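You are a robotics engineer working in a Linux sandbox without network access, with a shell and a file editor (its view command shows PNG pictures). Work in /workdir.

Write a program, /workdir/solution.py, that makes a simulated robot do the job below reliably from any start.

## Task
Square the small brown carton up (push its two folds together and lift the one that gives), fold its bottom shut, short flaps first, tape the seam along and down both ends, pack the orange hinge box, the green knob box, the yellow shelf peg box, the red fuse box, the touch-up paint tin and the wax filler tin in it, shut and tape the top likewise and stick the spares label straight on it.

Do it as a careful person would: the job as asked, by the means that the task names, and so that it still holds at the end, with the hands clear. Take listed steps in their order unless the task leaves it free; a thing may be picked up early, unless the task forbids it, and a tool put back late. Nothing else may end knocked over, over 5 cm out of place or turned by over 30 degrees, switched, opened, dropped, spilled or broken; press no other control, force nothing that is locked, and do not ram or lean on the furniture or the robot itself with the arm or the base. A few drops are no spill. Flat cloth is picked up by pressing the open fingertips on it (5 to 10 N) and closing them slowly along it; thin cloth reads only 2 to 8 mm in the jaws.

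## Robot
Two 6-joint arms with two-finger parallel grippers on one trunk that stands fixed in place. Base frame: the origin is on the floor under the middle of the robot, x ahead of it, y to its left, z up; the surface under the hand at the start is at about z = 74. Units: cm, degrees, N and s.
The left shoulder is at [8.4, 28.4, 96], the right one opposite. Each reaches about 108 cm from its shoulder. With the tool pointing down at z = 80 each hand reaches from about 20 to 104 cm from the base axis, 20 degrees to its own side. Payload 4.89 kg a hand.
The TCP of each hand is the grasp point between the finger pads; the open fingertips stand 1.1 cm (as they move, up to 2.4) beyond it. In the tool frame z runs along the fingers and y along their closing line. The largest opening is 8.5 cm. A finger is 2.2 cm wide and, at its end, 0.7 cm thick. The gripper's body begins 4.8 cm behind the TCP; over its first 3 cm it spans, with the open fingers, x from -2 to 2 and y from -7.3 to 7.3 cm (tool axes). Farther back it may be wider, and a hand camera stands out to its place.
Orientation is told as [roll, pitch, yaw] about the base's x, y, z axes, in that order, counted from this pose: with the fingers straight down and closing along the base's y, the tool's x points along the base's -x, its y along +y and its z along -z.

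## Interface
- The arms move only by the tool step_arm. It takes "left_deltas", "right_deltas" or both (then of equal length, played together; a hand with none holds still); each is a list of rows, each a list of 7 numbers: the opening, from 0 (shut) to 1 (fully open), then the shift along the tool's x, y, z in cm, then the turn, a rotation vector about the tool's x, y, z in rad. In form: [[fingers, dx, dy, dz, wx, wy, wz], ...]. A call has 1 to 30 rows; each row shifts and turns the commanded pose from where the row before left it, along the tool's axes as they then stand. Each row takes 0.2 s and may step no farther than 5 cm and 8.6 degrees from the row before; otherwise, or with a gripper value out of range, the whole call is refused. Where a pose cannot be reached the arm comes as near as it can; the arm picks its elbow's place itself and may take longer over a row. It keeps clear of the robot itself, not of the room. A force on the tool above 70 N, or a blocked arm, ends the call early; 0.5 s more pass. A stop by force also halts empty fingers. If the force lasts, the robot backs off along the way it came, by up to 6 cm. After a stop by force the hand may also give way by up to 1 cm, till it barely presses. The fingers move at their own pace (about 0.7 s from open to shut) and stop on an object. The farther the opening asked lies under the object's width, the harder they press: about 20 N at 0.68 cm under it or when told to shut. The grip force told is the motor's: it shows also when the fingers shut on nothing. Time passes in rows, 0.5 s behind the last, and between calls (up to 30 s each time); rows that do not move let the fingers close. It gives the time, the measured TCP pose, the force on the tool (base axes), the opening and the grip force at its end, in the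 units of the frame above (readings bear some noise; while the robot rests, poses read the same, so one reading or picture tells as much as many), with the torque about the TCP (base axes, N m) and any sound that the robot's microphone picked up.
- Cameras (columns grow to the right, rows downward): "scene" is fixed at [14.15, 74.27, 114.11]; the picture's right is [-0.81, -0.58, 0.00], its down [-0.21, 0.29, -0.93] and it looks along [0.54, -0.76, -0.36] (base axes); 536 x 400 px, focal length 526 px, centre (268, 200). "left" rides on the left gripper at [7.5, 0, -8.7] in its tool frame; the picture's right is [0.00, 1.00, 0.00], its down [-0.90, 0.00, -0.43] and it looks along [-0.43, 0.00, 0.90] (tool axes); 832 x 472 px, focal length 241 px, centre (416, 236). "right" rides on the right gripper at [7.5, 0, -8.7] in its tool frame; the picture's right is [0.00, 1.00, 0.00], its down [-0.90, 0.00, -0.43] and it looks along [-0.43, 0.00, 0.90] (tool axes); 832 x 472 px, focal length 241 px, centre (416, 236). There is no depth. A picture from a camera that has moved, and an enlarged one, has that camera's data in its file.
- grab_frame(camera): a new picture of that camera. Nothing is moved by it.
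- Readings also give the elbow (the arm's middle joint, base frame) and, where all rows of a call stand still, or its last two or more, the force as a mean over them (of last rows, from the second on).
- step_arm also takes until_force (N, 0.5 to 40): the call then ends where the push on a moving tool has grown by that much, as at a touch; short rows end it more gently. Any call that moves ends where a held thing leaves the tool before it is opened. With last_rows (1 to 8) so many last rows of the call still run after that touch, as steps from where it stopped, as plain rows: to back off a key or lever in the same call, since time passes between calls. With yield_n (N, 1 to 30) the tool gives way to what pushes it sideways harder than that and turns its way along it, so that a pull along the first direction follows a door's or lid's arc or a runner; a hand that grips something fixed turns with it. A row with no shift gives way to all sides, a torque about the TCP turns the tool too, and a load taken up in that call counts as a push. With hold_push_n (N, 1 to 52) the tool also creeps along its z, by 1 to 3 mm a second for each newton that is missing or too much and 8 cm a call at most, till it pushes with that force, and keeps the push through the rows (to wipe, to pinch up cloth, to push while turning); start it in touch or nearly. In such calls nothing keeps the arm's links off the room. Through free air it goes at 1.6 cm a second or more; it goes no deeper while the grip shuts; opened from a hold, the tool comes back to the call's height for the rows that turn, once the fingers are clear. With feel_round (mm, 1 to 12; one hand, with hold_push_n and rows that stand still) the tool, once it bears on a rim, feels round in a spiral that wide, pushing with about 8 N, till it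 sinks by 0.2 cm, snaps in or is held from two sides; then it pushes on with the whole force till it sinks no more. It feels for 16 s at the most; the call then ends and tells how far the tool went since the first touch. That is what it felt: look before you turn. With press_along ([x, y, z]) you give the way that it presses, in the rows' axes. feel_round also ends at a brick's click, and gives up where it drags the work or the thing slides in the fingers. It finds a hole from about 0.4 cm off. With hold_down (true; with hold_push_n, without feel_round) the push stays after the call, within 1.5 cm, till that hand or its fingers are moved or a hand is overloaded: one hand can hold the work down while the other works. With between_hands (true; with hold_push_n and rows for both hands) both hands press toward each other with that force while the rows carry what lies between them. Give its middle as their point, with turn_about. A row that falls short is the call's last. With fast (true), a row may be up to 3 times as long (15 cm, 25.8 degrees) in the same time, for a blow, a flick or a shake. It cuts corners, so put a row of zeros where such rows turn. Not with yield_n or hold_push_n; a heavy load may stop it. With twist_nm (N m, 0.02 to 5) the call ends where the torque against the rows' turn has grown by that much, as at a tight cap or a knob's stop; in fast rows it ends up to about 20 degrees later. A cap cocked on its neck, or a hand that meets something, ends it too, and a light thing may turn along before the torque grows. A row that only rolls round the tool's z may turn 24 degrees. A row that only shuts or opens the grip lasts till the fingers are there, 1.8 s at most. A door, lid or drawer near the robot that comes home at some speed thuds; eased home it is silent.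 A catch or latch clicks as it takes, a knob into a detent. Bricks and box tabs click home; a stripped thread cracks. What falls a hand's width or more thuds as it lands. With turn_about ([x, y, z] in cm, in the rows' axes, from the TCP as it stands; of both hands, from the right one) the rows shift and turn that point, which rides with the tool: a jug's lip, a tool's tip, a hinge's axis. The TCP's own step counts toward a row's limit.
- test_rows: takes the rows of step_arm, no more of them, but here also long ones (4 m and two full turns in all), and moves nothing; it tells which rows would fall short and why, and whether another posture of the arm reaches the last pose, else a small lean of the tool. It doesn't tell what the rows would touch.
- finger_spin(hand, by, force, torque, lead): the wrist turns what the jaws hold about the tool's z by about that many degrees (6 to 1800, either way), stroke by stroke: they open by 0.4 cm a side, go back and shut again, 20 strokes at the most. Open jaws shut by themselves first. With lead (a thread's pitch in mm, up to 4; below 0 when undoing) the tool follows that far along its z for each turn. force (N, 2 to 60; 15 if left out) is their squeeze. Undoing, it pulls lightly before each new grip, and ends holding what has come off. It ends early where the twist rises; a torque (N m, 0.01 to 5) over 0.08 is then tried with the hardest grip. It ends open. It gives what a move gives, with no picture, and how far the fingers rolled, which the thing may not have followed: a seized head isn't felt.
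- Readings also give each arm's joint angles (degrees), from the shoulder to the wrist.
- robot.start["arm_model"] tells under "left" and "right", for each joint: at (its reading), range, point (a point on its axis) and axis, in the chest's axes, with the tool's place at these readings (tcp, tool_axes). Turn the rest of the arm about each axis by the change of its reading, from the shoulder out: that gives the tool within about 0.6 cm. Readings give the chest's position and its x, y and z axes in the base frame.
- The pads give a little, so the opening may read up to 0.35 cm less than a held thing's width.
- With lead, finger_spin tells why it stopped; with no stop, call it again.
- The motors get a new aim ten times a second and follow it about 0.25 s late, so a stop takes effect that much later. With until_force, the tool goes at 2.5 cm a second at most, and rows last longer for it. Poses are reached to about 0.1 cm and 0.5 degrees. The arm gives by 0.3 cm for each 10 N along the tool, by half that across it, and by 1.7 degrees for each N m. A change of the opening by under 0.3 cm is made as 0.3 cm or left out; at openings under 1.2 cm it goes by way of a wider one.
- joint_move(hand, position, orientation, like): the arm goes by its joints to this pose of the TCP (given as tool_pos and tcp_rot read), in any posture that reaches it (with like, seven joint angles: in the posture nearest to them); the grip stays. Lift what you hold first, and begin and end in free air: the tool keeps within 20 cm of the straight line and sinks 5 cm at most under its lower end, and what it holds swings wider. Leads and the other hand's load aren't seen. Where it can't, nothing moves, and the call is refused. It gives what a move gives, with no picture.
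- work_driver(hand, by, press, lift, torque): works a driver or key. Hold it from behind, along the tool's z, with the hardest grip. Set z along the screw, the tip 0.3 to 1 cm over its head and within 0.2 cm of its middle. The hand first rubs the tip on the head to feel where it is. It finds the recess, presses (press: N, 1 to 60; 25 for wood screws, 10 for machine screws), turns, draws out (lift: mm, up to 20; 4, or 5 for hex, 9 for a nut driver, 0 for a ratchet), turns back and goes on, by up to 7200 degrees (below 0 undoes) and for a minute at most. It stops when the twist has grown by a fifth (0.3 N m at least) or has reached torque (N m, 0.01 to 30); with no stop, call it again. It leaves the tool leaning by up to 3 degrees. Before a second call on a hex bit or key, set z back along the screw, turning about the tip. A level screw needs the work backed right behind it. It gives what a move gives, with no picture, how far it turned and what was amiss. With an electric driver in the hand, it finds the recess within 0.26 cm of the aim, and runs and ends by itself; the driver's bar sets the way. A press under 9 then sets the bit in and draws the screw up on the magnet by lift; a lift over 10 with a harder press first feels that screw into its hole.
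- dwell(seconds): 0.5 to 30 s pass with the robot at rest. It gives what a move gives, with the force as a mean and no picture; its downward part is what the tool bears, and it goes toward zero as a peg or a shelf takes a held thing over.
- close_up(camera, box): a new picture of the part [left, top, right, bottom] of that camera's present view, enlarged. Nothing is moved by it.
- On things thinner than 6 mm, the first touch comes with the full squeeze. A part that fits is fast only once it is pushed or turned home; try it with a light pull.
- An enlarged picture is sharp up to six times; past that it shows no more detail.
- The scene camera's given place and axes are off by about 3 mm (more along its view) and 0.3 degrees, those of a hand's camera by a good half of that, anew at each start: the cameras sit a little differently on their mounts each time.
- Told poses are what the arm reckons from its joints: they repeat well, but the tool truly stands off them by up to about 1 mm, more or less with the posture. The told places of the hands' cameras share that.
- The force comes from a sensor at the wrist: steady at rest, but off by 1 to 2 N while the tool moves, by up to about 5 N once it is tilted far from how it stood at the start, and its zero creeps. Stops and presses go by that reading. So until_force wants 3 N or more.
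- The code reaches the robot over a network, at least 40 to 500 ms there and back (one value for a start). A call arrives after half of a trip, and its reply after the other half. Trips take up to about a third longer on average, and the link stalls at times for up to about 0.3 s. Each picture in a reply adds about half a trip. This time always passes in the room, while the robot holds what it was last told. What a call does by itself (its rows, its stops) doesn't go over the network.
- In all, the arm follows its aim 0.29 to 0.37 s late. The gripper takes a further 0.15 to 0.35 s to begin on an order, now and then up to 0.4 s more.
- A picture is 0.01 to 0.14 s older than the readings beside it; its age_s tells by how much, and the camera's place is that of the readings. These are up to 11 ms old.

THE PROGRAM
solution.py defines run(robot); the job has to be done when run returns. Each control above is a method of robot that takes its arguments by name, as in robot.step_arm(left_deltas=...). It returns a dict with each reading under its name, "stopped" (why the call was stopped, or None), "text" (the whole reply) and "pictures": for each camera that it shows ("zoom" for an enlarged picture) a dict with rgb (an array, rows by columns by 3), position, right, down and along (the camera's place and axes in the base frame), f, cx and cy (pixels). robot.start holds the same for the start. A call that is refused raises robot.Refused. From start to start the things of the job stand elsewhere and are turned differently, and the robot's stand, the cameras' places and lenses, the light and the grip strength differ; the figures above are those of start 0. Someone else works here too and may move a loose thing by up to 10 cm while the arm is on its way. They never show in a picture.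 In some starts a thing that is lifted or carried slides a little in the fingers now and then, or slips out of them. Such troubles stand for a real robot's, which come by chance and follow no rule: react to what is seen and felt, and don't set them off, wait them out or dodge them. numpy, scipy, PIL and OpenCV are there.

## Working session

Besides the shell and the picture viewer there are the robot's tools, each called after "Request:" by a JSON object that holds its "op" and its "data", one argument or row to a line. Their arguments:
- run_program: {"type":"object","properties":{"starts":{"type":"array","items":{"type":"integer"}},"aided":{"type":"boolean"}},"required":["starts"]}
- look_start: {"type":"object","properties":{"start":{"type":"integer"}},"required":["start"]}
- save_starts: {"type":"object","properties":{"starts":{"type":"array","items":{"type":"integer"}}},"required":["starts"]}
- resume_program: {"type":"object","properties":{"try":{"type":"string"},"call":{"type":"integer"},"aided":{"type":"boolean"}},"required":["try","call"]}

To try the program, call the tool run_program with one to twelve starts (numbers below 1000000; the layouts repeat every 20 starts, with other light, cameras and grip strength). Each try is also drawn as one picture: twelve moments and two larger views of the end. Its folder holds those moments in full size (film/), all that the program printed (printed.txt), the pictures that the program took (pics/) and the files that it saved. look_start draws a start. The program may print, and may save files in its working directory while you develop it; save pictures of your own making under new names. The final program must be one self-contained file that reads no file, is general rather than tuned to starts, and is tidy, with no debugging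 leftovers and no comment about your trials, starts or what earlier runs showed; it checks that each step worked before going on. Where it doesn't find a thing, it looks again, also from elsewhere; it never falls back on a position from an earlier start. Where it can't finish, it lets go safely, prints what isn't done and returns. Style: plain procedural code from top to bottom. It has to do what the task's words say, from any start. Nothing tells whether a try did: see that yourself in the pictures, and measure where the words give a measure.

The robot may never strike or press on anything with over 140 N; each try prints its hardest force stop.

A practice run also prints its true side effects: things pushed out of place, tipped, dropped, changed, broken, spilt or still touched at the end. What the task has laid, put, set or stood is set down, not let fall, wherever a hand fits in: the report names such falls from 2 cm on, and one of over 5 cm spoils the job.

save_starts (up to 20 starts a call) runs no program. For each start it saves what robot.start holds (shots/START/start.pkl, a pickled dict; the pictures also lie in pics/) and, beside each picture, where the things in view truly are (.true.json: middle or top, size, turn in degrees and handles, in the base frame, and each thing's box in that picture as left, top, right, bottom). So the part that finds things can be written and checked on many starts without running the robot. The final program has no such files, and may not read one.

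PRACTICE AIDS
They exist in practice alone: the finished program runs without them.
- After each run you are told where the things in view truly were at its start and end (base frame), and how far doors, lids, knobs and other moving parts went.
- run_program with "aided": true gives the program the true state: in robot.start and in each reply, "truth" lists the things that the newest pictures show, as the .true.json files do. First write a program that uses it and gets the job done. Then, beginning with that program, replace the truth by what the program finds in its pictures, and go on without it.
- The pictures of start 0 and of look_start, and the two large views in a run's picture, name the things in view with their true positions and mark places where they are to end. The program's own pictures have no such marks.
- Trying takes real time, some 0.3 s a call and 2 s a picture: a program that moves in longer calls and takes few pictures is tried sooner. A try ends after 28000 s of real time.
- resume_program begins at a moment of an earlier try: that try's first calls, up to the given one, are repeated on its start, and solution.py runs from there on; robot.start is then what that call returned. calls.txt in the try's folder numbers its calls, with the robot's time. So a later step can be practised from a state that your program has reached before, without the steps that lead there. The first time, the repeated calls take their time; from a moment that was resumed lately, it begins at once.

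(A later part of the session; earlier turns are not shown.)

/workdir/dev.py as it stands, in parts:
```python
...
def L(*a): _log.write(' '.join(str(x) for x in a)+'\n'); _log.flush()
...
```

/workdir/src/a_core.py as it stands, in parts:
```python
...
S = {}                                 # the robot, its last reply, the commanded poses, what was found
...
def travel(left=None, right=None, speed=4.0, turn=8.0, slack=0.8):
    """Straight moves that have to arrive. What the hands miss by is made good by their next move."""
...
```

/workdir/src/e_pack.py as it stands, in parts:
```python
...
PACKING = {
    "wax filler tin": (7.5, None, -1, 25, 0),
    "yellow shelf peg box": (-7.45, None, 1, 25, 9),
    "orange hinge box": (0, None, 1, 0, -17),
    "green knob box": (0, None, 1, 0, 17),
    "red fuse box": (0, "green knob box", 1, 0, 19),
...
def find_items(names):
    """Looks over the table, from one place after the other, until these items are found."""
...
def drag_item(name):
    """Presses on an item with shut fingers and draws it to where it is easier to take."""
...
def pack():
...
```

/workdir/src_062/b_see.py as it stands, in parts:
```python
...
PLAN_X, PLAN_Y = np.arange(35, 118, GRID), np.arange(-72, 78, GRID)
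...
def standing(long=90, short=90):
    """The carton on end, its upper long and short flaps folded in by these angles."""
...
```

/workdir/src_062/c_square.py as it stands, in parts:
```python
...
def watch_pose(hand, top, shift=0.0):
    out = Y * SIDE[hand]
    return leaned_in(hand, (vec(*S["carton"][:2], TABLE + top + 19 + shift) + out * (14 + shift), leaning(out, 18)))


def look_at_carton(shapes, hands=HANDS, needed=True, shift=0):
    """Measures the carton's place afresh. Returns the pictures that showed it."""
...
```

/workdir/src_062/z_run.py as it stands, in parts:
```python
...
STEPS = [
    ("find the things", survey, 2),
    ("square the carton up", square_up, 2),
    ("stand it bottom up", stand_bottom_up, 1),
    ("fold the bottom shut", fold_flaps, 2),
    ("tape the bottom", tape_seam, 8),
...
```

```bash
cd /workdir && cat src/d_close.py
```

```text
# ---------------------------------------------------------------- folding the flaps

def shut_top():
    """The height of the shut flaps' outer face above the table."""
    return S["middle"] + SHUT_MIDDLE


def carton_gap(points):
    return box_gap(S["carton"], (WIDE, LONG, shut_top() + FLAP), points)


def flap_pose(hinge, out, angle, radius, R, tip):
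    """Fingertips on the outer face of a flap that is folded in by `angle`, that far from its hinge."""
    along, face = Z * cos(angle) - out * sin(angle), out * cos(angle) + Z * sin(angle)
    stand_off = CARDBOARD + 1.1 * abs(R[:, 0] @ face) + 0.7 * abs(R[:, 1] @ face)
    return hinge + along * radius + face * stand_off - R[:, 2] * tip, R


def fold_short_flaps():
    """Bends both short flaps far down into the carton, so that they spring back only to level."""
    def poses(angle, away=0.0, up=0.0):
        result = {}
        for hand, side in SIDE.items():
            out = rot(Z, S["carton"][2]) @ Y * side
            hinge = world(S["carton"], (0, 10.5 * side, shut_top() - 2 * CARDBOARD))
            R = leaning(out, np.interp(angle, (90, 170), (28, 7)))
            result[hand] = moved(flap_pose(hinge, out, angle, 4.2, R, 2.2), out * away + Z * up)
        return result

    for attempt in range(3):
        look_at_carton([standing(0, 0), standing(0, 85)])
        set_opening(left=3.0, right=3.0)
        travel(**poses(0, 3, 7))
        if not go(**poses(0, 1.2), until_force=5):
            break
    tare(*HANDS)
    play_both([poses(angle) for angle in np.linspace(0, 130, 21)])
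    for angle in (143, 153, 162, 170):
        go(**poses(angle), speed=0.4)
        if max(np.linalg.norm(force(hand)) for hand in HANDS) > 14:
            break
    if angle < 148:
        raise Failed("something is in the way of the short flaps")
    play_both([poses(a) for a in np.linspace(angle, 80, 12)])
    travel(**poses(80, 3, 10))


def fold_long_flaps():
    """Folds both long flaps down onto the short ones; they spring back half way."""
    def poses(angle, away=0.0, up=0.0):
        result, turn = {}, rot(Z, S["carton"][2])
        for hand, side in SIDE.items():
            out = turn @ X * -side
            hinge = world(S["carton"], (-7.25 * side, 0, shut_top() - CARDBOARD))
            radius = np.interp(angle, (10, 70), (6.0, 4.2))
            result[hand] = moved(flap_pose(hinge, out, angle, radius, leaning(turn @ Y * side, 42), 2.35), out * away + Z * up)
        return result

    for attempt in range(3):
        look_at_carton([standing(0, 85), standing(10, 85)])
        set_opening(left=0, right=0)
        travel(**poses(0, 1.5, 6))
        if not go(**poses(0, 1.2), until_force=5):
            break
    tare(*HANDS)
    angle = 8
    for attempt in range(40):
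        go(**poses(angle), speed=0.4)
        if max(np.linalg.norm(force(hand)) for hand in HANDS) < 8 + attempt / 3:
            angle += 7
        if angle > 44:
            play_both([poses(a) for a in np.linspace(angle, 91, 10)])
            angle = 91
            break
    play_both([poses(a) for a in np.linspace(angle, max(angle - 60, 0), 9)])
    travel(**poses(max(angle - 60, 0), 1, 9))
    return angle > 80


def fold_flaps():
    for attempt in range(3):
        fold_short_flaps()
        if fold_long_flaps():
            return
    raise Failed("the long flaps would not fold down")


# ---------------------------------------------------------------- the tape gun

GUN_GRIP = vec(3.5, 0, 3.2)            # where the TCP takes the handle, in the gun's frame
GUN_END = vec(-3, 0, 2.9)              # where it takes a gun that is to hang
GUN_HANG = 28.2                        # from there to the nose
GUN_ROLLER = vec(23.7, -3.1, 2.9)
GUN_LEAN = 34                          # so far back that the handle's end bears on the hand
GUN_CARRY = 13                         # just clear of the dispenser
BESIDE = (-21, 4, 45)                  # the gun's way to the carton and back leads through here
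ROLLER_RADIUS = 1.2
TAPE_FORCE = 6.5


def gun_grip_pose(place, up=0.0):
    return world(place, GUN_GRIP + Z * up), rot(Z, place[2]) @ rot(Y, -GUN_LEAN) @ DOWN


def gun_gap(points):
    """How near these points come to the gun's neighbours, the carton and the label's dispenser."""
    return min(carton_gap(points), box_gap(S["label"], (6, 3.7, DISPENSER), points))


def gun_off(place):
    """How far the gun lies from that place."""
    return np.linalg.norm(S["gun"][:2] - place[:2]) + 0.15 * abs(wrap(S["gun"][2] - place[2]))


def look_at_gun():
    """Measures the gun's place afresh. Tells how it lies, or None if it was not where it was thought to be."""
    raise_hands(TABLE + 30, ["right"])
    set_opening(right=5.5)
    if "tape gun" in S["lost"]:
        swivel("right", drawn_in("right", (world(S["gun"], (7, 0, 38)), DOWN)))
    else:
        swivel("right", gun_grip_pose(S["gun"], 28))
        travel(right=moved(gun_grip_pose(S["gun"], 15), rot(Z, S["gun"][2]) @ X * -4))
    place, lie = see_gun(photo("right"))
    for shift in OVERVIEWS:
        if place is None:
            place, lie = see_gun(overview(shift)[1])
    if place is None:
        raise Failed("the tape gun was not found")
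    S["gun"], thought = place, S["gun"]
    return lie if gun_off(thought) < 3 else None


def grasp_gun(pose):
    travel(right=moved(pose, Z * 5.5))
    if go(right=pose, speed=1, until_force=8) and S["right"][0][2] > pose[0][2] + 0.8:
        return False
    return grasp("right", "tape gun", 1.5, 3.9)


def drag_gun():
    """Presses on the gun's roll and draws it toward the open table."""
    roll = world(S["gun"], (GUN_ROLL[0], 0, 7.7))
    ways = [rot(Z, S["gun"][2] + angle) @ X * 8 for angle in range(-120, 121, 15)]
    way = max(ways, key=lambda w: min(gun_gap((roll + w)[None]), roll[0] + w[0] - S["edge"] - 4, 96 - roll[0] - w[0]))
    pose = min((leaned_in("right", (roll, rot(Z, angle) @ DOWN)) for angle in (0, 45, -45, 90, -90)),
               key=lambda p: -min(gun_gap(hand_outline(p, 0)), 2))
    raise_hands(TABLE + 24, ["right"])
    set_opening(right=0)
    swivel("right", drawn_in("right", moved(pose, Z * 16)))
    travel(right=moved(pose, Z * 8))
    if go(right=moved(pose, -Z), speed=0.5, until_force=5):
        go(right=moved(S["right"], -Z * 0.3))
        go(right=moved(S["right"], way), speed=0.5, until_force=20)


def tip_gun_over(pose):
    """Rolls a gun that stands on edge about its handle, so that it comes to lie flat."""
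    nose = rot(Z, S["gun"][2]) @ X
    tipped = max(((pose[0] + Z * 2, rot(nose, angle) @ pose[1]) for angle in (50, -50)),
                 key=lambda p: min(gun_gap(hand_outline(p, 5.5)), 3) - p[1][0, 2])
    go(right=tipped, speed=0.5, turn=4, until_force=20)
    grip("right", 6.5)
    travel(right=moved(S["right"], Z * 3 - S["right"][1][:, 2] * 6), speed=1)


def hang_gun(hub_up):
    """Takes a fallen gun by the end of its handle and lifts it, so that it pivots till it hangs."""
    poses = []
    for back, aside in itertools.product((10, 30, -10), (0, 15, -15)):
        R = rot(Z, S["gun"][2]) @ rot(X, aside) @ rot(Y, -back) @ DOWN @ rot(Z, 0 if hub_up else 180)
        p, R = leaned_in("right", (world(S["gun"], GUN_END + Z * abs(aside) / 25), R))
        roll = wrist_roll("right", (p, R))
        poses.append((p, rot(Z, np.clip(roll, -162, 162) - roll) @ R))
    pose = max(poses, key=lambda p: min(gun_gap(hand_outline(p, 5.5)), 1.5))
    if gun_gap(hand_outline(pose, 5.5)) < 0:
        return drag_gun()
    swivel("right", drawn_in("right", moved(pose, Z * 28)))
    if not grasp_gun(pose):
        return drag_gun()
    if width("right") > 2.65:
        return tip_gun_over(pose)
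    S["load", "right"]["hangs"] = True
    set_opening(right=width("right") - 16 / grip_force("right"))     # about 16 N
    travel(right=drawn_in("right", moved(pose, Z * (GUN_HANG + 6))), speed=1.5, slack=4)


def lay_gun_down():
    """Sets the hanging gun on its nose and lays it over, so that it lies as it lay at first."""
    home = S["gun home"]
    nose, R = rot(Z, home[2]) @ X, rot(Z, home[2]) @ rot(Y, -42) @ DOWN
    arc = [drawn_in("right", (world(home, GUN_END + Z * (GUN_HANG - 2.4) * sin(a)) + nose * GUN_HANG * (1 - cos(a)), R))
           for a in range(90, -1, -3)]
    swivel("right", drawn_in("right", moved(arc[0], Z * 8)))
    travel(right=arc[0], speed=1.5, slack=4)
    if not play(right=arc[1:-1], until_force=25):
        go(right=moved(arc[-1], -Z * 0.3), speed=0.3, until_force=5)


def put_gun_back():
    S["gun"] = S["gun home"]
    if "hangs" in S["load", "right"]:
        lay_gun_down()
    else:
        if abs(S["right"][1][2, 1]) > 0.15:
            travel(right=gun_pose(*BESIDE), speed=3, turn=6, slack=4)
        travel(right=gun_grip_pose(S["gun"], GUN_CARRY), speed=3, turn=6)
        if not go(right=gun_grip_pose(S["gun"], 1.5), speed=1.5, until_force=14):
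            go(right=gun_grip_pose(S["gun"], -0.6), speed=0.3, until_force=5)
    grip("right", 5.5)


def take_gun(wanted=True):
    """Takes the gun by its handle, wherever it has fallen. If it is not wanted, only puts it in its place."""
    for attempt in range(14):
        lie = look_at_gun()
        pose = gun_grip_pose(S["gun"])
        hand_fits = abs(S["gun"][2]) < 50 and gun_gap(hand_outline(pose, 5.5)) > -1.2
        if lie is None:
            if S["gun in place"] and hand_fits:
                S["gun home"] = S["gun"]
            continue
        S["gun in place"] = lie == "hub up" and gun_off(S["gun home"]) < 3.5
        if S["gun in place"]:
            S["lost"].pop("tape gun", None)
            if not wanted:
                return
        if lie == "covered":
            drag_gun()
        elif lie == "fallen over" or not hand_fits:
            hang_gun(lie == "hub up")
        elif grasp_gun(pose):
            S["gun in place"], S["roller"], S["gun lean"] = False, GUN_ROLLER - GUN_GRIP, GUN_LEAN + 5
            travel(right=gun_grip_pose(S["gun"], 4), speed=0.8)
            travel(right=gun_grip_pose(S["gun"], GUN_CARRY), speed=2)
            if wanted:
                return
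        elif not S["gun in place"]:
            drag_gun()
        if S["load", "right"]:
            put_gun_back()
    raise Failed("the tape gun could not be picked up")


def tidy_gun():
    take_gun(wanted=False)
    raise_hands(TABLE + 31, ["right"])


def gun_axes(slant):
    """The gun upright over the seam, its nose down and, by `slant`, toward the left."""
    along = rot(Z, S["carton"][2]) @ Y
    nose = along * sin(slant) - Z * cos(slant)
    roll_side = -Z * sin(slant) - along * cos(slant)
    return np.column_stack([nose, roll_side, np.cross(nose, roll_side)])


def gun_pose(along, up, slant):
    """The hand's pose with the middle of the roller that far along the seam and above the shut flaps."""
    axes = gun_axes(slant)
    return world(S["carton"], (0, along, shut_top() + up)) - axes @ S["roller"], axes @ rot(Y, -S["gun lean"]) @ DOWN


def sight_gun():
    """The gun pivots in the pads until its handle bears on the hand. The left camera tells how far it did."""
    across = np.arange(-10, 10, 0.05)
    travel(right=gun_pose(*BESIDE), speed=3, turn=6)
    for attempt in range(4):
        travel(right=gun_pose(-16, 6, 25), speed=3, turn=6)
        lines = np.array([world(S["carton"], block(across, (-16,), (shut_top() + up,))) for up in (5.7, 6.2, 6.7)])
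        picture = photo("left", lines[1, [0, -1]] + Z * vec(-5, 5)[:, None])
        band = np.median(sample(like(picture, TAPE[:3] + (3,)), project(picture, lines)), 0)
        filled = np.convolve(band, np.where(np.abs(np.arange(-60, 61)) <= 48, 1, -1) / 97, "same")
        if filled.max() < 0.5:
            return False
        off = across[filled.argmax()]
        S["gun lean"] += np.degrees(np.arcsin(off / S["roller"][0]))
        if abs(off) < 1.5:
            return True
    return False


def hold_pose(up):
    R = leaning(rot(Z, S["carton"][2]) @ Y, 30)
    return world(S["carton"], (0, 6, shut_top() + up + 0.55)) - R[:, 2] * 1.9, R


def hold_shut():
    """The left hand presses both long flaps down and keeps the carton from sliding."""
    up = -0.7
    for attempt in range(5):
        go(left=hold_pose(up), speed=0.6)
        missing = 16 - force("left")[2]
        if abs(missing) < 3 and abs(up + 0.9) < 0.7:
            return
        up -= np.clip(missing / 22, -0.4, 0.4)
    raise Failed("the long flaps would not lie flat")


def tape_stroke():
    """Rolls tape up the right end wall and along the seam to beyond its middle."""
    along = rot(Z, S["carton"][2]) @ Y
    on_wall, on_top, wall = 57, 15, -LONG - ROLLER_RADIUS

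    def touch(pose, way):
        """How much sooner than at that pose the roller touches."""
        travel(right=moved(pose, -way * 2))
        tare("right")
        if not go(right=moved(pose, way * 1.5), speed=0.15, until_force=3):
            raise Failed("the roller did not meet the carton")
        sooner = (pose[0] - measured("right")[0]) @ way
        travel(right=moved(pose, -way * 2.5))
        return sooner

    def press(pose_at, depth, way):
        """Goes to a pose and finds the depth at which the roller presses as it should."""
        go(right=pose_at(depth), speed=0.4, turn=4)
        for attempt in range(3):
            missing = TAPE_FORCE + force("right") @ way
            if np.linalg.norm(force("right")) > 22:
                raise Failed("the tape gun is caught on the carton")
            if abs(missing) < 1.0:
                break
            depth += np.clip(missing / 12, -0.3, 0.3)
            go(right=pose_at(depth), speed=0.3)
        return depth

    travel(right=gun_pose(-10, 7, on_top), speed=3, turn=6)
    sooner = [touch(gun_pose(-7, ROLLER_RADIUS, on_top), -Z)]
    hold_shut()
    travel(right=gun_pose(wall - 3, 3.5, on_wall), speed=3, turn=6)
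    sooner.append(touch(gun_pose(wall, -2.5, on_wall), along))
    shift = np.linalg.solve([(-Z @ gun_axes(on_top))[:2], (along @ gun_axes(on_wall))[:2]], sooner)
    S["roller"][:2] += shift
    if np.linalg.norm(shift) > 2.4:
        raise Failed("the tape gun has shifted in the fingers")

    hold_shut()
    travel(right=gun_pose(wall - 1, -4.9, on_wall))
    tare("right")
    depth = 0.45
    for up in (-4.9, -3.5, -2.1, -0.7):
        depth = press(lambda d: gun_pose(wall + d, up, on_wall), depth, along)
    S["carton"][:2] += along[:2] * (depth - 0.45)
    corner = [(wall + 0.3, -0.2), (wall + 0.25, 0.4), (wall + 0.45, 0.9), (wall + 0.9, 1.3), (wall + 1.5, 1.5), (-9.8, 1.5)]
    play(right=[gun_pose(*spot, slant) for spot, slant in zip(corner, np.linspace(on_wall, on_top, 7)[1:])])
    tare("right")
    depth = 0.3
    for spot in (-9.8, -8.3, -6.5, -4.5, -2.5, -0.5, 1.5):
        depth = press(lambda d: gun_pose(spot, ROLLER_RADIUS - d, on_top), depth, -Z)
    travel(right=gun_pose(0, 4, on_top), speed=1)


def tape_shows(pictures, hand):
    """Whether tape lies on the half of the seam on that hand's side, and down the wall there."""
    def deeper(picture, along, height):
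        """How much deeper the colour is on the seam than beside it."""
        lines = [block((x,), np.multiply(along, SIDE[hand]), height) for x in (-1.2, 1.2, -4.2, 4.2)]
        saturation = sample(picture["saturation"], project(picture, world(S["carton"], lines)))
        return saturation[:2].max(0) - saturation[2:].mean(0)

    seam = np.maximum(*(deeper(picture, np.arange(0.9, 9.5, 1.7), (shut_top() + 0.2,)) for picture in pictures))
    wall = deeper(pictures[HANDS.index(hand)], (LONG,), shut_top() - vec(1.5, 2.8, 4.1))
    return seam.min() > 0.15 and wall.min() > 0.08


def tape_half():
    """Tapes the right half of the seam and the right end wall."""
    take_gun()
    set_opening(left=8.5)
    look_at_carton([standing(), standing(44)], ["left"])
    if sight_gun():
        set_opening(left=6.0)
        travel(left=hold_pose(7))
        tare("left")
        hold_shut()
        tape_stroke()
        play(left=[hold_pose(3)], right=[gun_pose(-9, 4, 20)])
        travel(left=hold_pose(8), right=gun_pose(*BESIDE), speed=3, turn=6)
    put_gun_back()


def tape_seam():
    """Tapes one half of the seam, turns the carton round in three goes and tapes the other half."""
    untidy = 0
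    for attempt in range(14):
        if not S["gun in place"] and "tape gun" not in S["lost"]:
            tidy_gun()
        pictures = look_at_carton([standing(), standing(44)])
        if not astray() and not tape_shows(pictures, "right"):
            tape_half()
        elif not S["gun in place"] and untidy < 2:
            untidy += 1
            if tried(tidy_gun):
                let_go()
        elif astray():
            swing(0, across=abs(S["carton"][2]) > 65)
        elif not tape_shows(pictures, "left"):
            swing(50)
            look_at_carton([standing()])
            swing(130, across=True)
            look_at_carton([standing()])
            swing(180)
        else:
            return
    raise Failed("the tape would not stick")
```

```bash
cd /workdir && sed -i "/trace('see_in_carton'/d;/trace('fish_out'/d" hooks.py && cp tmp_exp.py tmp_exp_drop.py && cat > tmp_exp.py <<'EOF'

# test rig: the farthest item is pushed farther out
def pack_():
    if 'far' not in D:
        D['far']=1; look_at_carton([standing(0,0)]); travel(right=watch_pose("right",18,8)); find_items(list(PACKING))
        n=max(S['items'],key=lambda n:S['items'][n][0]); x=S['items'][n][0]
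        if x>94:
            h=handiness; globals()['handiness']=lambda room:-5*np.abs(PLAN_X[:,None]-x-9)+0*PLAN_Y
            try: L('PUSH OUT',n,x); drag_item(n)
            finally: globals()['handiness']=h
    pack()
STEPS[6]=('pack it',pack_,9)
EOF
python3 mk.py 6 6 62_25 x; ls runs/062_start25 | head -30
```

```text
resume runs/062_start25 call 246
calls.txt
film
film.png
log.txt
pics
printed.txt
solution.py
state0.pkl
state1.pkl
state2.pkl
state3.pkl
state4.pkl
state5.pkl
state6.pkl
stateF294.pkl
stateF328.pkl
stateF362.pkl
stateF396.pkl
stateF430.pkl
stateF464.pkl
stateF498.pkl
stateF532.pkl
stateF566.pkl
```

Request:
{"op": "resume_program", "data": {
  "try": "062_start25",
  "call": 246,
  "aided": true
}}

```text
start 25: the program ran to its end; ended at 830 s after 209 calls; force stops 0; side effects: none; picture: runs/063_start25/film.png
truly, at the start (base frame, cm): small brown carton middle [72.7, 13.1, 74.2], turned -71.0 degrees; orange hinge box middle [103.3, 40.7, 75.8], turned 70.0 degrees; small brown carton inside top [68.5, 11.7, 81.6], turned -71.0 degrees; green knob box middle [87.3, 49.6, 75.8], turned -103.0 degrees; yellow shelf peg box middle [101.4, 28.6, 75.3], turned -38.0 degrees; red fuse box middle [87.7, 39.5, 75.4], turned 60.0 degrees; touch-up paint tin middle [88.1, 21.2, 76.0], turned 104.0 degrees; wax filler tin middle [66.6, 44.7, 75.2], turned 143.0 degrees; spares label middle [73.1, -43.2, 81.5], turned -95.0 degrees; small brown carton back bottom flap middle [69.1, -3.4, 75.1], turned to 0.0 degrees (shut 90.0, open 0.0); small brown carton back wall middle [77.4, -0.7, 75.1], turned to 178.0 degrees (shut 90.0, open 0.0); blue tape gun middle [83.4, -22.5, 76.9], turned 13.0 degrees; small brown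 carton front bottom flap middle [64.4, 10.3, 74.2], turned to 0.0 degrees (shut 90.0, open 0.0); small brown carton left bottom flap middle [63.8, 13.5, 74.8], turned to 0.0 degrees (shut 90.0, open 0.0); small brown carton back top flap middle [85.7, 2.1, 75.1], turned to 0.0 degrees (shut 90.0, open 0.0); small brown carton left wall middle [71.7, 16.2, 74.8], turned to 2.0 degrees (shut 90.0, open 0.0)
truly, at the end (base frame, cm): small brown carton middle [66.7, 1.7, 79.2], turned 90.0 degrees; orange hinge box middle [70.4, 0.9, 76.5], turned -89.0 degrees; small brown carton inside top [74.1, 1.7, 74.8], turned 90.0 degrees; green knob box middle [77.1, 1.0, 76.4], turned 89.0 degrees; yellow shelf peg box middle [75.8, -6.6, 76.0], turned -180.0 degrees; red fuse box middle [77.5, 1.1, 79.6], turned -91.0 degrees; touch-up paint tin middle [70.6, 1.0, 80.3], turned 12.0 degrees; wax filler tin middle [73.9, 9.0, 75.9], turned -126.0 degrees; spares label middle [73.1, -43.2, 81.5], turned -95.0 degrees; small brown carton left top flap middle [74.1, -9.1, 87.6], turned to -1.2 degrees (shut 90.0, open 0.0); small brown carton right top flap middle [74.1, 12.3, 87.6], turned to -0.0 degrees (shut 90.0, open 0.0); small brown carton front top flap middle [66.6, 1.7, 88.0], turned to -1.5 degrees (shut 90.0, open 0.0); small brown carton left wall middle [74.1, -9.0, 79.2], turned to 90.3 degrees (shut 90.0, open 0.0); small brown carton right wall middle [74.1, 12.3, 79.2], turned to 90.4 degrees (shut 90.0, open 0.0); small brown carton back top flap middle [81.5, 1.6, 88.0], turned to 0.7 degrees (shut 90.0, open 0.0); label dispenser middle [74.6, -43.3, 77.7], turned -95.0 degrees
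truly, parts that move: small brown carton back bottom flap turns from 90 (shut) to 0 (open) degrees: 0 at the start, 0 to 90.3 on the way, 90.2 at the end; small brown carton back wall turns from 90 (shut) to 0 (open) degrees: 178 at the start, 45 to 178 on the way, 89.6 at the end; small brown carton front bottom flap turns from 90 (shut) to 0 (open) degrees: 0 at the start, 0 to 90.3 on the way, 90.2 at the end; small brown carton left bottom flap turns from 90 (shut) to 0 (open) degrees: 0 at the start, 0 to 159.8 on the way, 89.9 at the end; small brown carton back top flap turns from 90 (shut) to 0 (open) degrees: 0 at the start, 0 to 0.9 on the way, 0.7 at the end; small brown carton left wall turns from 90 (shut) to 0 (open) degrees: 2 at the start, 2 to 135 on the way, 90.3 at the end; small brown carton left top flap turns from 90 (shut) to 0 (open) degrees: 0 at the start, -1.3 to 0 on the way, -1.2 at the end; small brown carton front top flap turns from 90 (shut) to 0 (open) degrees: 0 at the start, -1.5 to 0.9 on the way, -1.5 at the end
Trouble at the step 'pack it': the yellow shelf peg box would not go into the carton.
The carton is packed, taped and labelled.
```

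```bash
cd /workdir && cut -c1-200 runs/063_start25/log.txt
```

```text
== 6 pack it (call 246, clock 431, real 518) 
  #250 see_carton 74.30,3.02,0.17 true c 66.8,3.1,79.2 y90.0 t90 ltf=0 lw=90 btf=1 ftf=0 bw=90 rtf=-0 rw=90
  #253 see_item wax t0 err -0.13,0.11,0.00
  #253 see_item yel t0 err -0.08,0.20,1.16
  #253 see_item ora t0 err -0.30,0.10,0.68
  #253 see_item gre t0 err -0.06,0.05,0.54
  #253 see_item red t0 err -0.18,0.08,1.39
  #253 see_item tou t0 err -0.47,0.19,0.00
PUSH OUT orange hinge box 102.99655389352246
   #259 MOVED orange hinge box [103.3, 40.7, 75.8] [111.7, 40.1, 75.8]
  #259 drag_item ora to 110.2,40.2,80.0 F -2.4,3.6,7.3
  #263 see_carton 74.27,3.02,0.30 true c 66.8,3.1,79.2 y90.0 t90 ltf=0 lw=90 btf=1 ftf=0 bw=90 rtf=-0 rw=90
  #266 see_item wax t0 err -0.08,0.13,0.00
  #266 see_item yel t0 err -0.07,0.23,0.44
  #266 see_item ora t0 err -0.27,0.10,-0.53
  #266 see_item gre t0 err 0.02,0.09,0.28
  #266 see_item red t0 err -0.16,0.11,1.39
  #266 see_item tou t0 err -0.43,0.17,0.00
  #269 see_item wax t0 err -0.10,0.06,0.00
  #273 take_item wax span 5.0 w 4.97 o 4.70 F 16 suits True
  #275 see_carton 74.12,2.52,0.92 true c 66.8,3.1,79.2 y90.0 t90 ltf=0 lw=90 btf=1 ftf=0 rtf=-0 rw=90 rbf=90
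  #280 lower 0.02 F -1.8,5.9,5.1
  #283 put_in 
  #287 see_item yel t0 err -0.08,0.09,0.43
  #291 take_item yel span 4.0 w 3.97 o 3.70 F 10 suits True
  #293 see_carton 74.13,2.50,0.79 true c 66.8,3.1,79.2 y90.0 t90 ltf=0 btf=1 bw=90 rtf=-0 rw=90 rbf=90
  #296 lower 16.02 F -0.7,3.8,1.3
  #300 see_carton 74.14,2.47,0.57 true c 66.7,3.1,79.2 y90.0 t90 ltf=-1 btf=1 ftf=0 bw=90 rtf=-0 rw=90 rbf=90
  #302 lower 7.79 F -0.6,3.4,0.5
  #306 see_carton 74.18,2.33,0.67 true c 66.7,2.9,79.2 y90.0 t90 ltf=-1 btf=1 ftf=0 bw=90 rtf=-0 rw=90 rbf=90
  #308 lower 15.23 F -0.6,3.5,0.5
  #312 see_carton 74.18,1.41,0.18 true c 66.7,2.0,79.2 y90.0 t90 ltf=-1 btf=1 ftf=0 bw=90 rtf=-0 rw=90 rbf=90
  #314 lower 14.89 F -1.0,3.4,0.3
FAILED #316 Failed('the yellow shelf peg box would not go into the carton')
  #321 lower 1.05 F -1.2,4.2,1.3
== 6 pack it (call 327, clock 580, real 676) 
  #330 see_carton 74.28,1.61,-0.11 true c 66.7,1.7,79.2 y90.0 t90 ltf=-1 lw=90 btf=1 ftf=0 bw=90 rtf=-0 rw=90
  #333 see_item yel t0 err -0.02,-0.02,-0.04
  #333 see_item ora t0 err -0.29,0.13,-0.27
  #333 see_item gre t0 err -0.05,0.04,0.72
  #333 see_item red t0 err -0.17,0.08,1.01
  #333 see_item tou t0 err -0.43,0.18,0.00
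  #336 see_item yel t0 err -0.14,-0.00,0.39
  #340 take_item yel span 5.5 w 5.43 o 5.20 F 9 suits True
  #342 see_carton 74.11,1.12,0.40 true c 66.7,1.7,79.2 y90.0 t90 btf=1 ftf=0 bw=90 rtf=-0 rw=90 rbf=90 bbf=90
  #346 lower 0.01 F -1.2,3.4,1.7
  #349 put_in 
  #353 see_item ora t0 err -0.12,-0.10,-0.31
   #360 MOVED orange hinge box [111.7, 40.1, 75.8] [103.5, 40.1, 75.8]
  #360 drag_item ora to 101.2,39.9,80.0 F 1.5,2.8,6.3
  #363 see_item ora t0 err -0.32,0.10,-0.08
  #366 see_item ora t0 err -0.08,-0.06,-0.12
  #370 take_item ora span 5.0 w 5.43 o 4.70 F 26 suits False
  #375 lower 0.44 F -0.8,4.1,1.2
  #380 see_item ora t0 err -0.02,-0.12,0.20
  #385 take_item ora span 5.0 w 4.91 o 4.38 F 22 suits True
  #387 see_carton 74.10,1.04,0.35 true c 66.7,1.7,79.2 y90.0 t90 ltf=-1 btf=1 ftf=0 bw=90 rtf=-0 rw=90 rbf=90
  #392 lower 0.04 F -2.2,6.0,1.6
  #395 put_in 
  #399 see_item gre t0 err -0.07,-0.09,-0.03
  #403 take_item gre span 3.6 w 3.56 o 3.30 F 11 suits True
  #405 see_carton 74.06,1.04,0.41 true c 66.7,1.7,79.2 y90.0 t90 ltf=-1 lw=90 btf=1 ftf=0 rtf=-0 rw=90
  #410 lower -0.00 F -0.4,5.3,2.5
  #413 put_in 
  #417 see_item red t0 err -0.07,-0.05,0.50
  #422 take_item red span 3.0 w 2.97 o 2.38 F 22 suits True
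  #424 see_carton 74.08,1.18,0.32 true c 66.7,1.7,79.2 y90.0 t90 ltf=-1 btf=1 ftf=0 bw=90 rtf=-0 rw=90 rbf=90
  #429 lower -0.01 F -0.3,5.3,3.6
  #432 put_in 
  #435 see_item tou t0 err -0.10,0.05,0.00
  #439 take_item tou span 4.6 w 4.56 o 4.30 F 21 suits True
  #441 see_carton 74.05,1.03,0.71 true c 66.7,1.7,79.2 y90.0 t90 btf=1 bw=90 rtf=-0 rw=90 rbf=90 fbf=90 bbf=90
  #445 lower 0.01 F -2.1,5.9,4.0
  #448 put_in ora -3.7,-0.1,2.5 y-89 t0 | gre 3.0,-0.1,2.4 y89 t3 | yel 1.7,-7.7,2.0 y-180 t0 | red 3.5,0.0,5.6 y-91 t3 | tou -3.5,0.0,6.3 y12 t0 | wax -0.1,8.0,1.9 y-126 t0
== end (call 455, clock 830, real 936) 
```

```bash
cd /workdir && for f in runs/05[2-8]_start*/log.txt runs/06[12]_start*/log.txt; do awk -v f=$f '/take_item yel.*suits True/{s=$5; on=1; o=""} on&&/lower/{o=o" "$3} on&&/see_carton/{split($3,a,","); split($6,b,","); o=o sprintf(" [dy %.2f]",a[2]-b[2])} on&&(/put_in/||/FAILED/){print f, s, o; on=0}' $f; done
```

```text
runs/052_start1/log.txt 4.0  [dy 1.81] 16.96 [dy 1.90] 0.59
runs/052_start11/log.txt 5.5  [dy 2.87] 0.06
runs/052_start12/log.txt 5.5  [dy 3.02] 0.01
runs/052_start13/log.txt 4.0  [dy 4.48] 0.04
runs/052_start14/log.txt 5.5  [dy 7.12] -0.01
runs/052_start15/log.txt 5.5  [dy 3.43] 0.03
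runs/052_start2/log.txt 5.5  [dy 3.13] 0.01
runs/052_start4/log.txt 5.5  [dy 3.06] -0.01
runs/052_start5/log.txt 4.0  [dy 2.90] 0.00
runs/052_start6/log.txt 5.5  [dy 7.09]
runs/052_start6/log.txt 5.5  [dy 7.55] 0.03
runs/052_start9/log.txt 5.5  [dy 3.06] 0.01
runs/053_start0/log.txt 4.0  [dy -1.10] 0.03
runs/053_start16/log.txt 5.5  [dy 9.47] 0.02
runs/053_start17/log.txt 5.5  [dy 3.85] 0.00
runs/053_start18/log.txt 5.5  [dy 6.84] 0.50
runs/053_start19/log.txt 5.5  [dy 4.09]
runs/053_start19/log.txt 5.5  [dy 4.11] 0.02
runs/053_start3/log.txt 5.5  [dy 0.67] 0.03
runs/053_start5/log.txt 4.0  [dy 2.85] 0.03
runs/053_start7/log.txt 4.0  [dy 2.73] 0.04
runs/053_start8/log.txt 5.5  [dy 2.79] 0.00
runs/057_start67/log.txt 5.5  0.13
runs/058_start64/log.txt 5.5  [dy -0.17] 0.02
runs/058_start68/log.txt 5.5  [dy -0.11] 0.09
runs/058_start69/log.txt 5.5  [dy 0.01] 0.00
runs/058_start70/log.txt 5.5  [dy 0.30] 0.05
runs/058_start71/log.txt 5.5  [dy -0.21] 0.05
runs/058_start72/log.txt 5.5  [dy -0.96] 16.26 [dy -0.86] 0.12
runs/058_start73/log.txt 4.0  [dy 0.02] 0.04
runs/058_start74/log.txt 5.5  [dy -0.47] 0.05
runs/058_start75/log.txt 5.5  [dy -0.40] 0.04
runs/058_start76/log.txt 5.5  [dy -0.51] 0.04
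runs/058_start77/log.txt 5.5  [dy -0.23] 0.04
runs/061_start20/log.txt 4.0 
runs/061_start20/log.txt 5.5  [dy -0.24] 0.01
runs/061_start27/log.txt 4.0 
runs/061_start27/log.txt 5.5  [dy 0.23] 0.03
runs/061_start34/log.txt 5.5 
runs/061_start85/log.txt 4.0 
runs/061_start85/log.txt 5.5  [dy -0.43] -0.00
runs/062_start22/log.txt 5.5 
runs/062_start22/log.txt 5.5  [dy 0.10] -0.03
runs/062_start23/log.txt 5.5 
runs/062_start23/log.txt 5.5  [dy -0.03] 0.02
runs/062_start25/log.txt 4.0 
runs/062_start27/log.txt 4.0 
runs/062_start27/log.txt 5.5  [dy 0.01] 0.02
runs/062_start31/log.txt 5.5 
runs/062_start31/log.txt 5.5  [dy -0.06] 0.06
runs/062_start34/log.txt 5.5 
runs/062_start34/log.txt 5.5  [dy -0.47] 0.06
```

```bash
cd /workdir && cat src/c_square.py
```

```text
# ---------------------------------------------------------------- the table

def paint(corners, place, margin=0.0):
    """A plan of the footprint of a convex thing."""
    layer = np.zeros((len(PLAN_X), len(PLAN_Y)), np.uint8)
    cv2.fillConvexPoly(layer, cv2.convexHull(np.int32(np.round(cells(world(place, corners))))), 1)
    return (cv2.distanceTransform(1 - layer, cv2.DIST_L2, 5) * GRID <= margin).astype(np.float32)


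OVERVIEWS = ((0, 0, 0), (4, -12, -6), (-8, 8, 0))


def overview(shift):
    """A picture of the table from high above with each hand."""
    raise_hands(112)
    set_opening(left=8.5, right=8.5)
    R = rot(Y, -8) @ DOWN
    travel(left=(vec(62, 30, 124) + shift, R), right=(vec(62, -18, 124) + shift, R))
    return [photo(hand) for hand in HANDS]


def survey():
    """Finds the flat carton, the gun, the label, the table's edge and the free room."""
    for shift in OVERVIEWS:
        left, right = overview(shift)
        S["flat"], (S["gun"], _) = see_flat([left, right]), see_gun(right)
        if S["flat"] is not None and S["gun"] is not None:
            S["label"] = see_label(right, where=(PLAN_Y < S["gun"][1] + 4) * around(S["gun"], 45))
            if S["label"] is not None:
                break
    else:
        raise Failed("the carton, the tape gun or the label was not found")
    S["gun home"], S["gun in place"] = S["gun"], True
    bare = np.maximum(*(plan(picture, 1 - not_table(picture), 0) for picture in (left, right)))
    S["edge"] = PLAN_X[np.argmax(bare[:, (PLAN_Y > -40) & (PLAN_Y < 50)].mean(1) > 0.3)]
    free = (mean_near(bare, 0.5) > 0.45) | (paint(FLAT, S["flat"], 0.9) > 0) | (PLAN_X < S["edge"] + 1)[:, None]
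    free = cv2.morphologyEx(np.uint8(free), cv2.MORPH_CLOSE, np.ones((5, 5), np.uint8))
    S["room"] = cv2.distanceTransform(free, cv2.DIST_L2, 5) * GRID
    large = cv2.morphologyEx(1 - free, cv2.MORPH_OPEN, cv2.getStructuringElement(cv2.MORPH_ELLIPSE, (53, 53)))
    seen = sum(plan(picture, picture["free"], 0) for picture in (left, right)) > 0
    S["backdrop"] = cv2.distanceTransform(1 - large * seen, cv2.DIST_L2, 5) * GRID


def work_place():
    """Where the standing carton can be turned round freely, well in from the edge and within reach of both hands."""
    x, y = np.meshgrid(PLAN_X, PLAN_Y, indexing="ij")
    cost = (np.hypot(x - min(S["edge"] + 20, 74), 0.7 * (y - max(S["label"][1] + 38, S["gun"][1] + 23, 3)))
            + 6 * np.maximum(15 - S["room"], 0) + 6 * np.maximum(S["edge"] + 10 - x, 0))
    return np.r_[peak(-cost)[1], 0]


# ---------------------------------------------------------------- squaring up

TIP_EDGE = vec(-1.1, 0, 2.2)           # the inner edge of the half-open fingertips, in the tool frame
FOLD = 17.75
FINGER_ROOM = np.vstack([block(np.arange(-3.5, 3.6), (FOLD + 1.5, FOLD + 3, FOLD + 4.3), (0,)),
                         block(np.arange(-5, 5.1), (-FOLD - 1.5, -FOLD - 3.6), (0,))])
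FLAT_RIM = np.vstack([block((-12.45, 12.45), np.linspace(-FOLD, FOLD, 19), (0,)),
                      block(np.linspace(-12.45, 12.45, 13), (-FOLD, FOLD), (0,))])


def look_at_flat():
    """Measures the flat carton afresh from just above its folds."""
    raise_hands(100)
    set_opening(left=4.25, right=4.25)
    poses = {hand: leaned_in(hand, (world(S["flat"], (0, 13 * side, 27)), leaning(rot(Z, S["flat"][2]) @ Y * side, 8)))
             for hand, side in SIDE.items()}
    travel(**poses)
    place = see_flat([photo(hand) for hand in HANDS])
    if place is None or np.linalg.norm(place[:2] - S["flat"][:2]) > 2:
        survey()
        return False
    S["flat"] = place
    return True


def roomier_place():
    """The nearest place to which the flat carton can slide so that there is room at both folds."""
    flat = S["flat"]
    start = min(on_plan(S["room"], world(flat, FLAT_RIM)).min(), 0.8)

    def cost(change):
        way = min(on_plan(S["room"], world(flat + change * k, FLAT_RIM)).min() for k in (0.5, 1))
        fingers = on_plan(S["room"], world(flat + change, FINGER_ROOM))
        return (np.hypot(*change[:2]) + 0.2 * abs(change[2]) + 0.3 * max(abs(flat[2] + change[2]) - 20, 0)
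                + 15 * max(start - way, 0) + 12 * max(0.5 - fingers.min(), 0) + 30 * (fingers < 0.1).mean()
                + 5 * max(S["edge"] + 9 - flat[0] - change[0], 0))

    changes = block(np.arange(-8, 4.1), np.arange(-5, 5.1, 0.5), flat[2] * vec(0, -0.25, -0.5, -1))
    return flat + min(changes, key=cost)


def slide_flat(goal):
    """Presses on the flat carton with both hands and draws it along."""
    def poses(place, height):
        along = rot(Z, place[2]) @ Y
        return {hand: (world(place, (0, 11 * side, height + 2.2)), leaning(along * side, 0)) for hand, side in SIDE.items()}

    flat = S["flat"]
    travel(**poses(flat, 2.5))
    tare(*HANDS)
    go(**poses(flat, 0.45), speed=0.5)
    path = [poses(flat + (goal - flat) * k, 0.45) for k in np.linspace(0, 1, 13)[1:]]
    play_both(path)
    travel(**poses(goal, 4), speed=1)
    S["flat"] = goal


def play_both(path, **options):
    return play(**{hand: [poses[hand] for poses in path] for hand in HANDS}, **options)


def squaring_poses(angle, raised, press, floor):
    """Fingertips on the two folds of the carton, opened by `angle`, its left side raised by `raised`."""
    place = S["flat"]
    along = rot(Z, place[2]) @ Y
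    hinge = world(place, (0, -3.25, CARDBOARD + floor))
    lean = np.interp(angle, (20, 90), (5, 25))
    left, right = leaning(along, lean), leaning(-along, 5)
    left_tip = (hinge + 21 * (along * cos(raised) + Z * sin(raised)) + left[:, 2] * 1.2
                + along * (CARDBOARD * sin(min(angle, 90)) - press))
    left_tip -= left[:, 2] * min(left_tip[2] - TABLE - floor - 0.1, 0) / left[2, 2]
    left_tip[2] = max(left_tip[2], TABLE + floor + 0.1 + 2.2 * sin(lean))
    right_tip = (hinge + 14.5 * (Z * sin(angle - raised) - along * cos(angle - raised)) + along * press
                 + right[:, 2] * np.interp(angle, (2, 8, 40, 90), (0, 0.2, 0.4, 0.5)))
    return dict(left=(left_tip - left @ TIP_EDGE, left), right=(right_tip - right @ TIP_EDGE, right))


def push_folds():
    """Pushes the folds together, lifts the right one and bends the creases well past square, so that they stay."""
    beside = squaring_poses(2, 0, -0.9, 0)
    travel(**{hand: moved(pose, Z * 7) for hand, pose in beside.items()})
    if go(**{hand: moved(pose, Z * 0.6) for hand, pose in beside.items()}, until_force=6):
        return
    go(left=moved(beside["left"], -Z * 0.8), speed=0.15, until_force=4)
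    floor = float(np.clip(measured("left")[0][2] - beside["left"][0][2] + 0.1, -0.3, 0.3))
    travel(**squaring_poses(2, 0, -0.9, floor))
    tare(*HANDS)
    go(**squaring_poses(2, 0, 0.9, floor), speed=0.3)
    if squeeze(rot(Z, S["flat"][2]) @ Y) < 8:
        return
    opening = np.r_[np.arange(2.5, 8, 0.5), np.arange(8, 20, 1.5), np.arange(20, 135.1, 2.5)]
    play_both([squaring_poses(a, np.interp(a, (45, 90, 120, 150), (0, 20, 40, 62)),
                              np.interp(a, (6, 20, 50), (0.9, 0.15, 0)), floor) for a in opening])
    back = [squaring_poses(a, np.interp(a, (95, 135), (0, 51)), 0, floor) for a in np.linspace(135, 92, 18)[1:]]
    if play_both(back):
        travel(**back[-1], speed=1.5)


def squeeze(axis):
    """How hard the hands press toward each other; the axis points to the left hand."""
    return (force("left") - force("right")) @ axis / 2


def square_up():
    for attempt in range(7):
        if not look_at_flat():
            continue
        goal = roomier_place()
        if np.abs(goal - S["flat"]).max() > 0.7 and attempt < 3:
            slide_flat(goal)
            continue
        push_folds()
        along = rot(Z, S["flat"][2]) @ Y
        travel(left=moved(S["left"], along + Z * 3), right=moved(S["right"], Z * 3 - along * 2), speed=0.6)
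        S["carton"] = np.r_[world(S["flat"], (0, 6.5, 0))[:2], S["flat"][2]]
        if look_at_carton([lying(WALL / 2 + FLAP, skew) for skew in (0, 1.5, 3, 5)], needed=False):
            S["work"] = work_place()
            return
    raise Failed("the carton would not square up")


# ---------------------------------------------------------------- handling the squared carton

def watch_pose(hand, top, shift=0.0):
    out = Y * SIDE[hand]
    return leaned_in(hand, (vec(*S["carton"][:2], TABLE + top + 19 + shift) + out * (14 + shift), leaning(out, 18)))


def look_at_carton(shapes, hands=HANDS, needed=True, shift=0):
    """Measures the carton's place afresh. Returns the pictures that showed it."""
    top = max(shape[:, 2].max() for shape in shapes)
    raise_hands(TABLE + top + 6, hands)
    for farther in (0, 5):
        travel(**{hand: watch_pose(hand, min(top, 21), shift + farther) for hand in hands})
        pictures = [photo(hand) for hand in hands]
        place = see_carton(pictures, shapes, S["carton"])
        if place is not None:
            S["carton"] = place
            return pictures
    if needed:
        raise Failed("the carton does not stand as it should")
    return None


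def carry(goal, heights, grab, roll=0, across=False):
    """Holds the carton between both hands and sets it down at another place.

    `heights` are those of its middle before and after, `grab` is where the fingertips press, from its middle.
    With roll=1 it turns a quarter round its long axis, its near side up. `across` takes it by its long walls."""
    start = S["carton"]
    heading = wrap(start[2] + 90 * across, 180)
    axis, half = rot(Z, heading) @ Y, WIDE if across else LONG
    change = goal - start

    def poses(k, lift, gap):
        turn = rot(Z, change[2] * k) @ rot(axis, 90 * roll * k)
        middle = world(start + change * k, (0, 0, lift))
        up, result = turn @ rot(axis, -60 * roll) @ Z, {}
        for hand, side in SIDE.items():
            out = turn @ axis * side
            away = max(0, side * axis[0], side * (rot(Z, change[2]) @ axis)[0])
            spot = middle + turn @ rot(Z, heading) @ grab + out * (half + gap)
            R = leaning(out, 30 if roll else 22 - 20 * away, up)
            R = leaned_in(hand, (spot - R @ TIP_EDGE, R))[1]
            result[hand] = spot - R @ TIP_EDGE, R
        return result

    set_opening(left=4.6, right=4.6)
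    travel(**poses(0, heights[0] + 11, 3))
    if go(**poses(0, heights[0], 3), until_force=6):
        return False
    tare(*HANDS)
    gap = -0.35
    go(**poses(0, heights[0], gap), speed=0.5)
    if squeeze(axis) < 3:
        travel(**poses(0, heights[0], 3))
        return False
    gap -= np.clip((11 - squeeze(axis)) / 30, -0.2, 0.2)
    path = [poses(0, heights[0] + lift, gap) for lift in (0, 0.4, 0.8)]
    for k in np.linspace(0, 1, 19)[1:]:
        lift = (heights[0] * cos(90 * k) + heights[1] * sin(90 * k) + 1.5) if roll else heights[0] + 0.8
        path.append(poses(k, lift, gap))
    play_both(path)
    go(**poses(1, heights[1] - 0.1, gap), speed=0.4)
    travel(**poses(1, heights[1], 2), speed=0.6)
    travel(**poses(1, heights[1] + 11, 3))
    S["carton"] = np.r_[goal[:2], wrap(goal[2], 180)]
    return True


def quarter_turn(shapes, heights, grab):
    """Rolls the carton onto its next side, at the work place."""
    for attempt in range(3):
        if carry(S["work"], heights, grab, roll=1):
            return
        look_at_carton(shapes)
    raise Failed("the carton could not be turned")


OPEN_MIDDLE = WALL / 2 + FLAP          # height of the middle when the carton stands on its open flaps
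SHUT_MIDDLE = WALL / 2 + CARDBOARD


def stand_bottom_up():
    quarter_turn([lying(OPEN_MIDDLE, skew) for skew in (0, 1.5, 3, 5)], (WIDE, OPEN_MIDDLE), vec(0, 0, 2))
    S["middle"] = OPEN_MIDDLE


def turn_upright():
    quarter_turn([standing()], (OPEN_MIDDLE, WIDE), vec(-1, 0, 1))
    shapes = [lying(SHUT_MIDDLE)]
    look_at_carton(shapes)
    quarter_turn(shapes, (WIDE, SHUT_MIDDLE), vec(-2, 0, 1))
    S["middle"] = SHUT_MIDDLE


def astray():
    return np.linalg.norm(S["carton"][:2] - S["work"][:2]) > 4 or abs(S["carton"][2]) > 9


def swing(angle, across=False):
    """Turns the standing carton about the vertical and brings it back to the work place."""
    for attempt in range(3):
        goal = np.r_[S["work"][:2], S["carton"][2] + wrap(angle - S["carton"][2], 180)]
        if carry(goal, (S["middle"],) * 2, vec(0, 0, 2.2), across=across):
            return
        look_at_carton([standing()])
    raise Failed("the carton could not be turned round")
```

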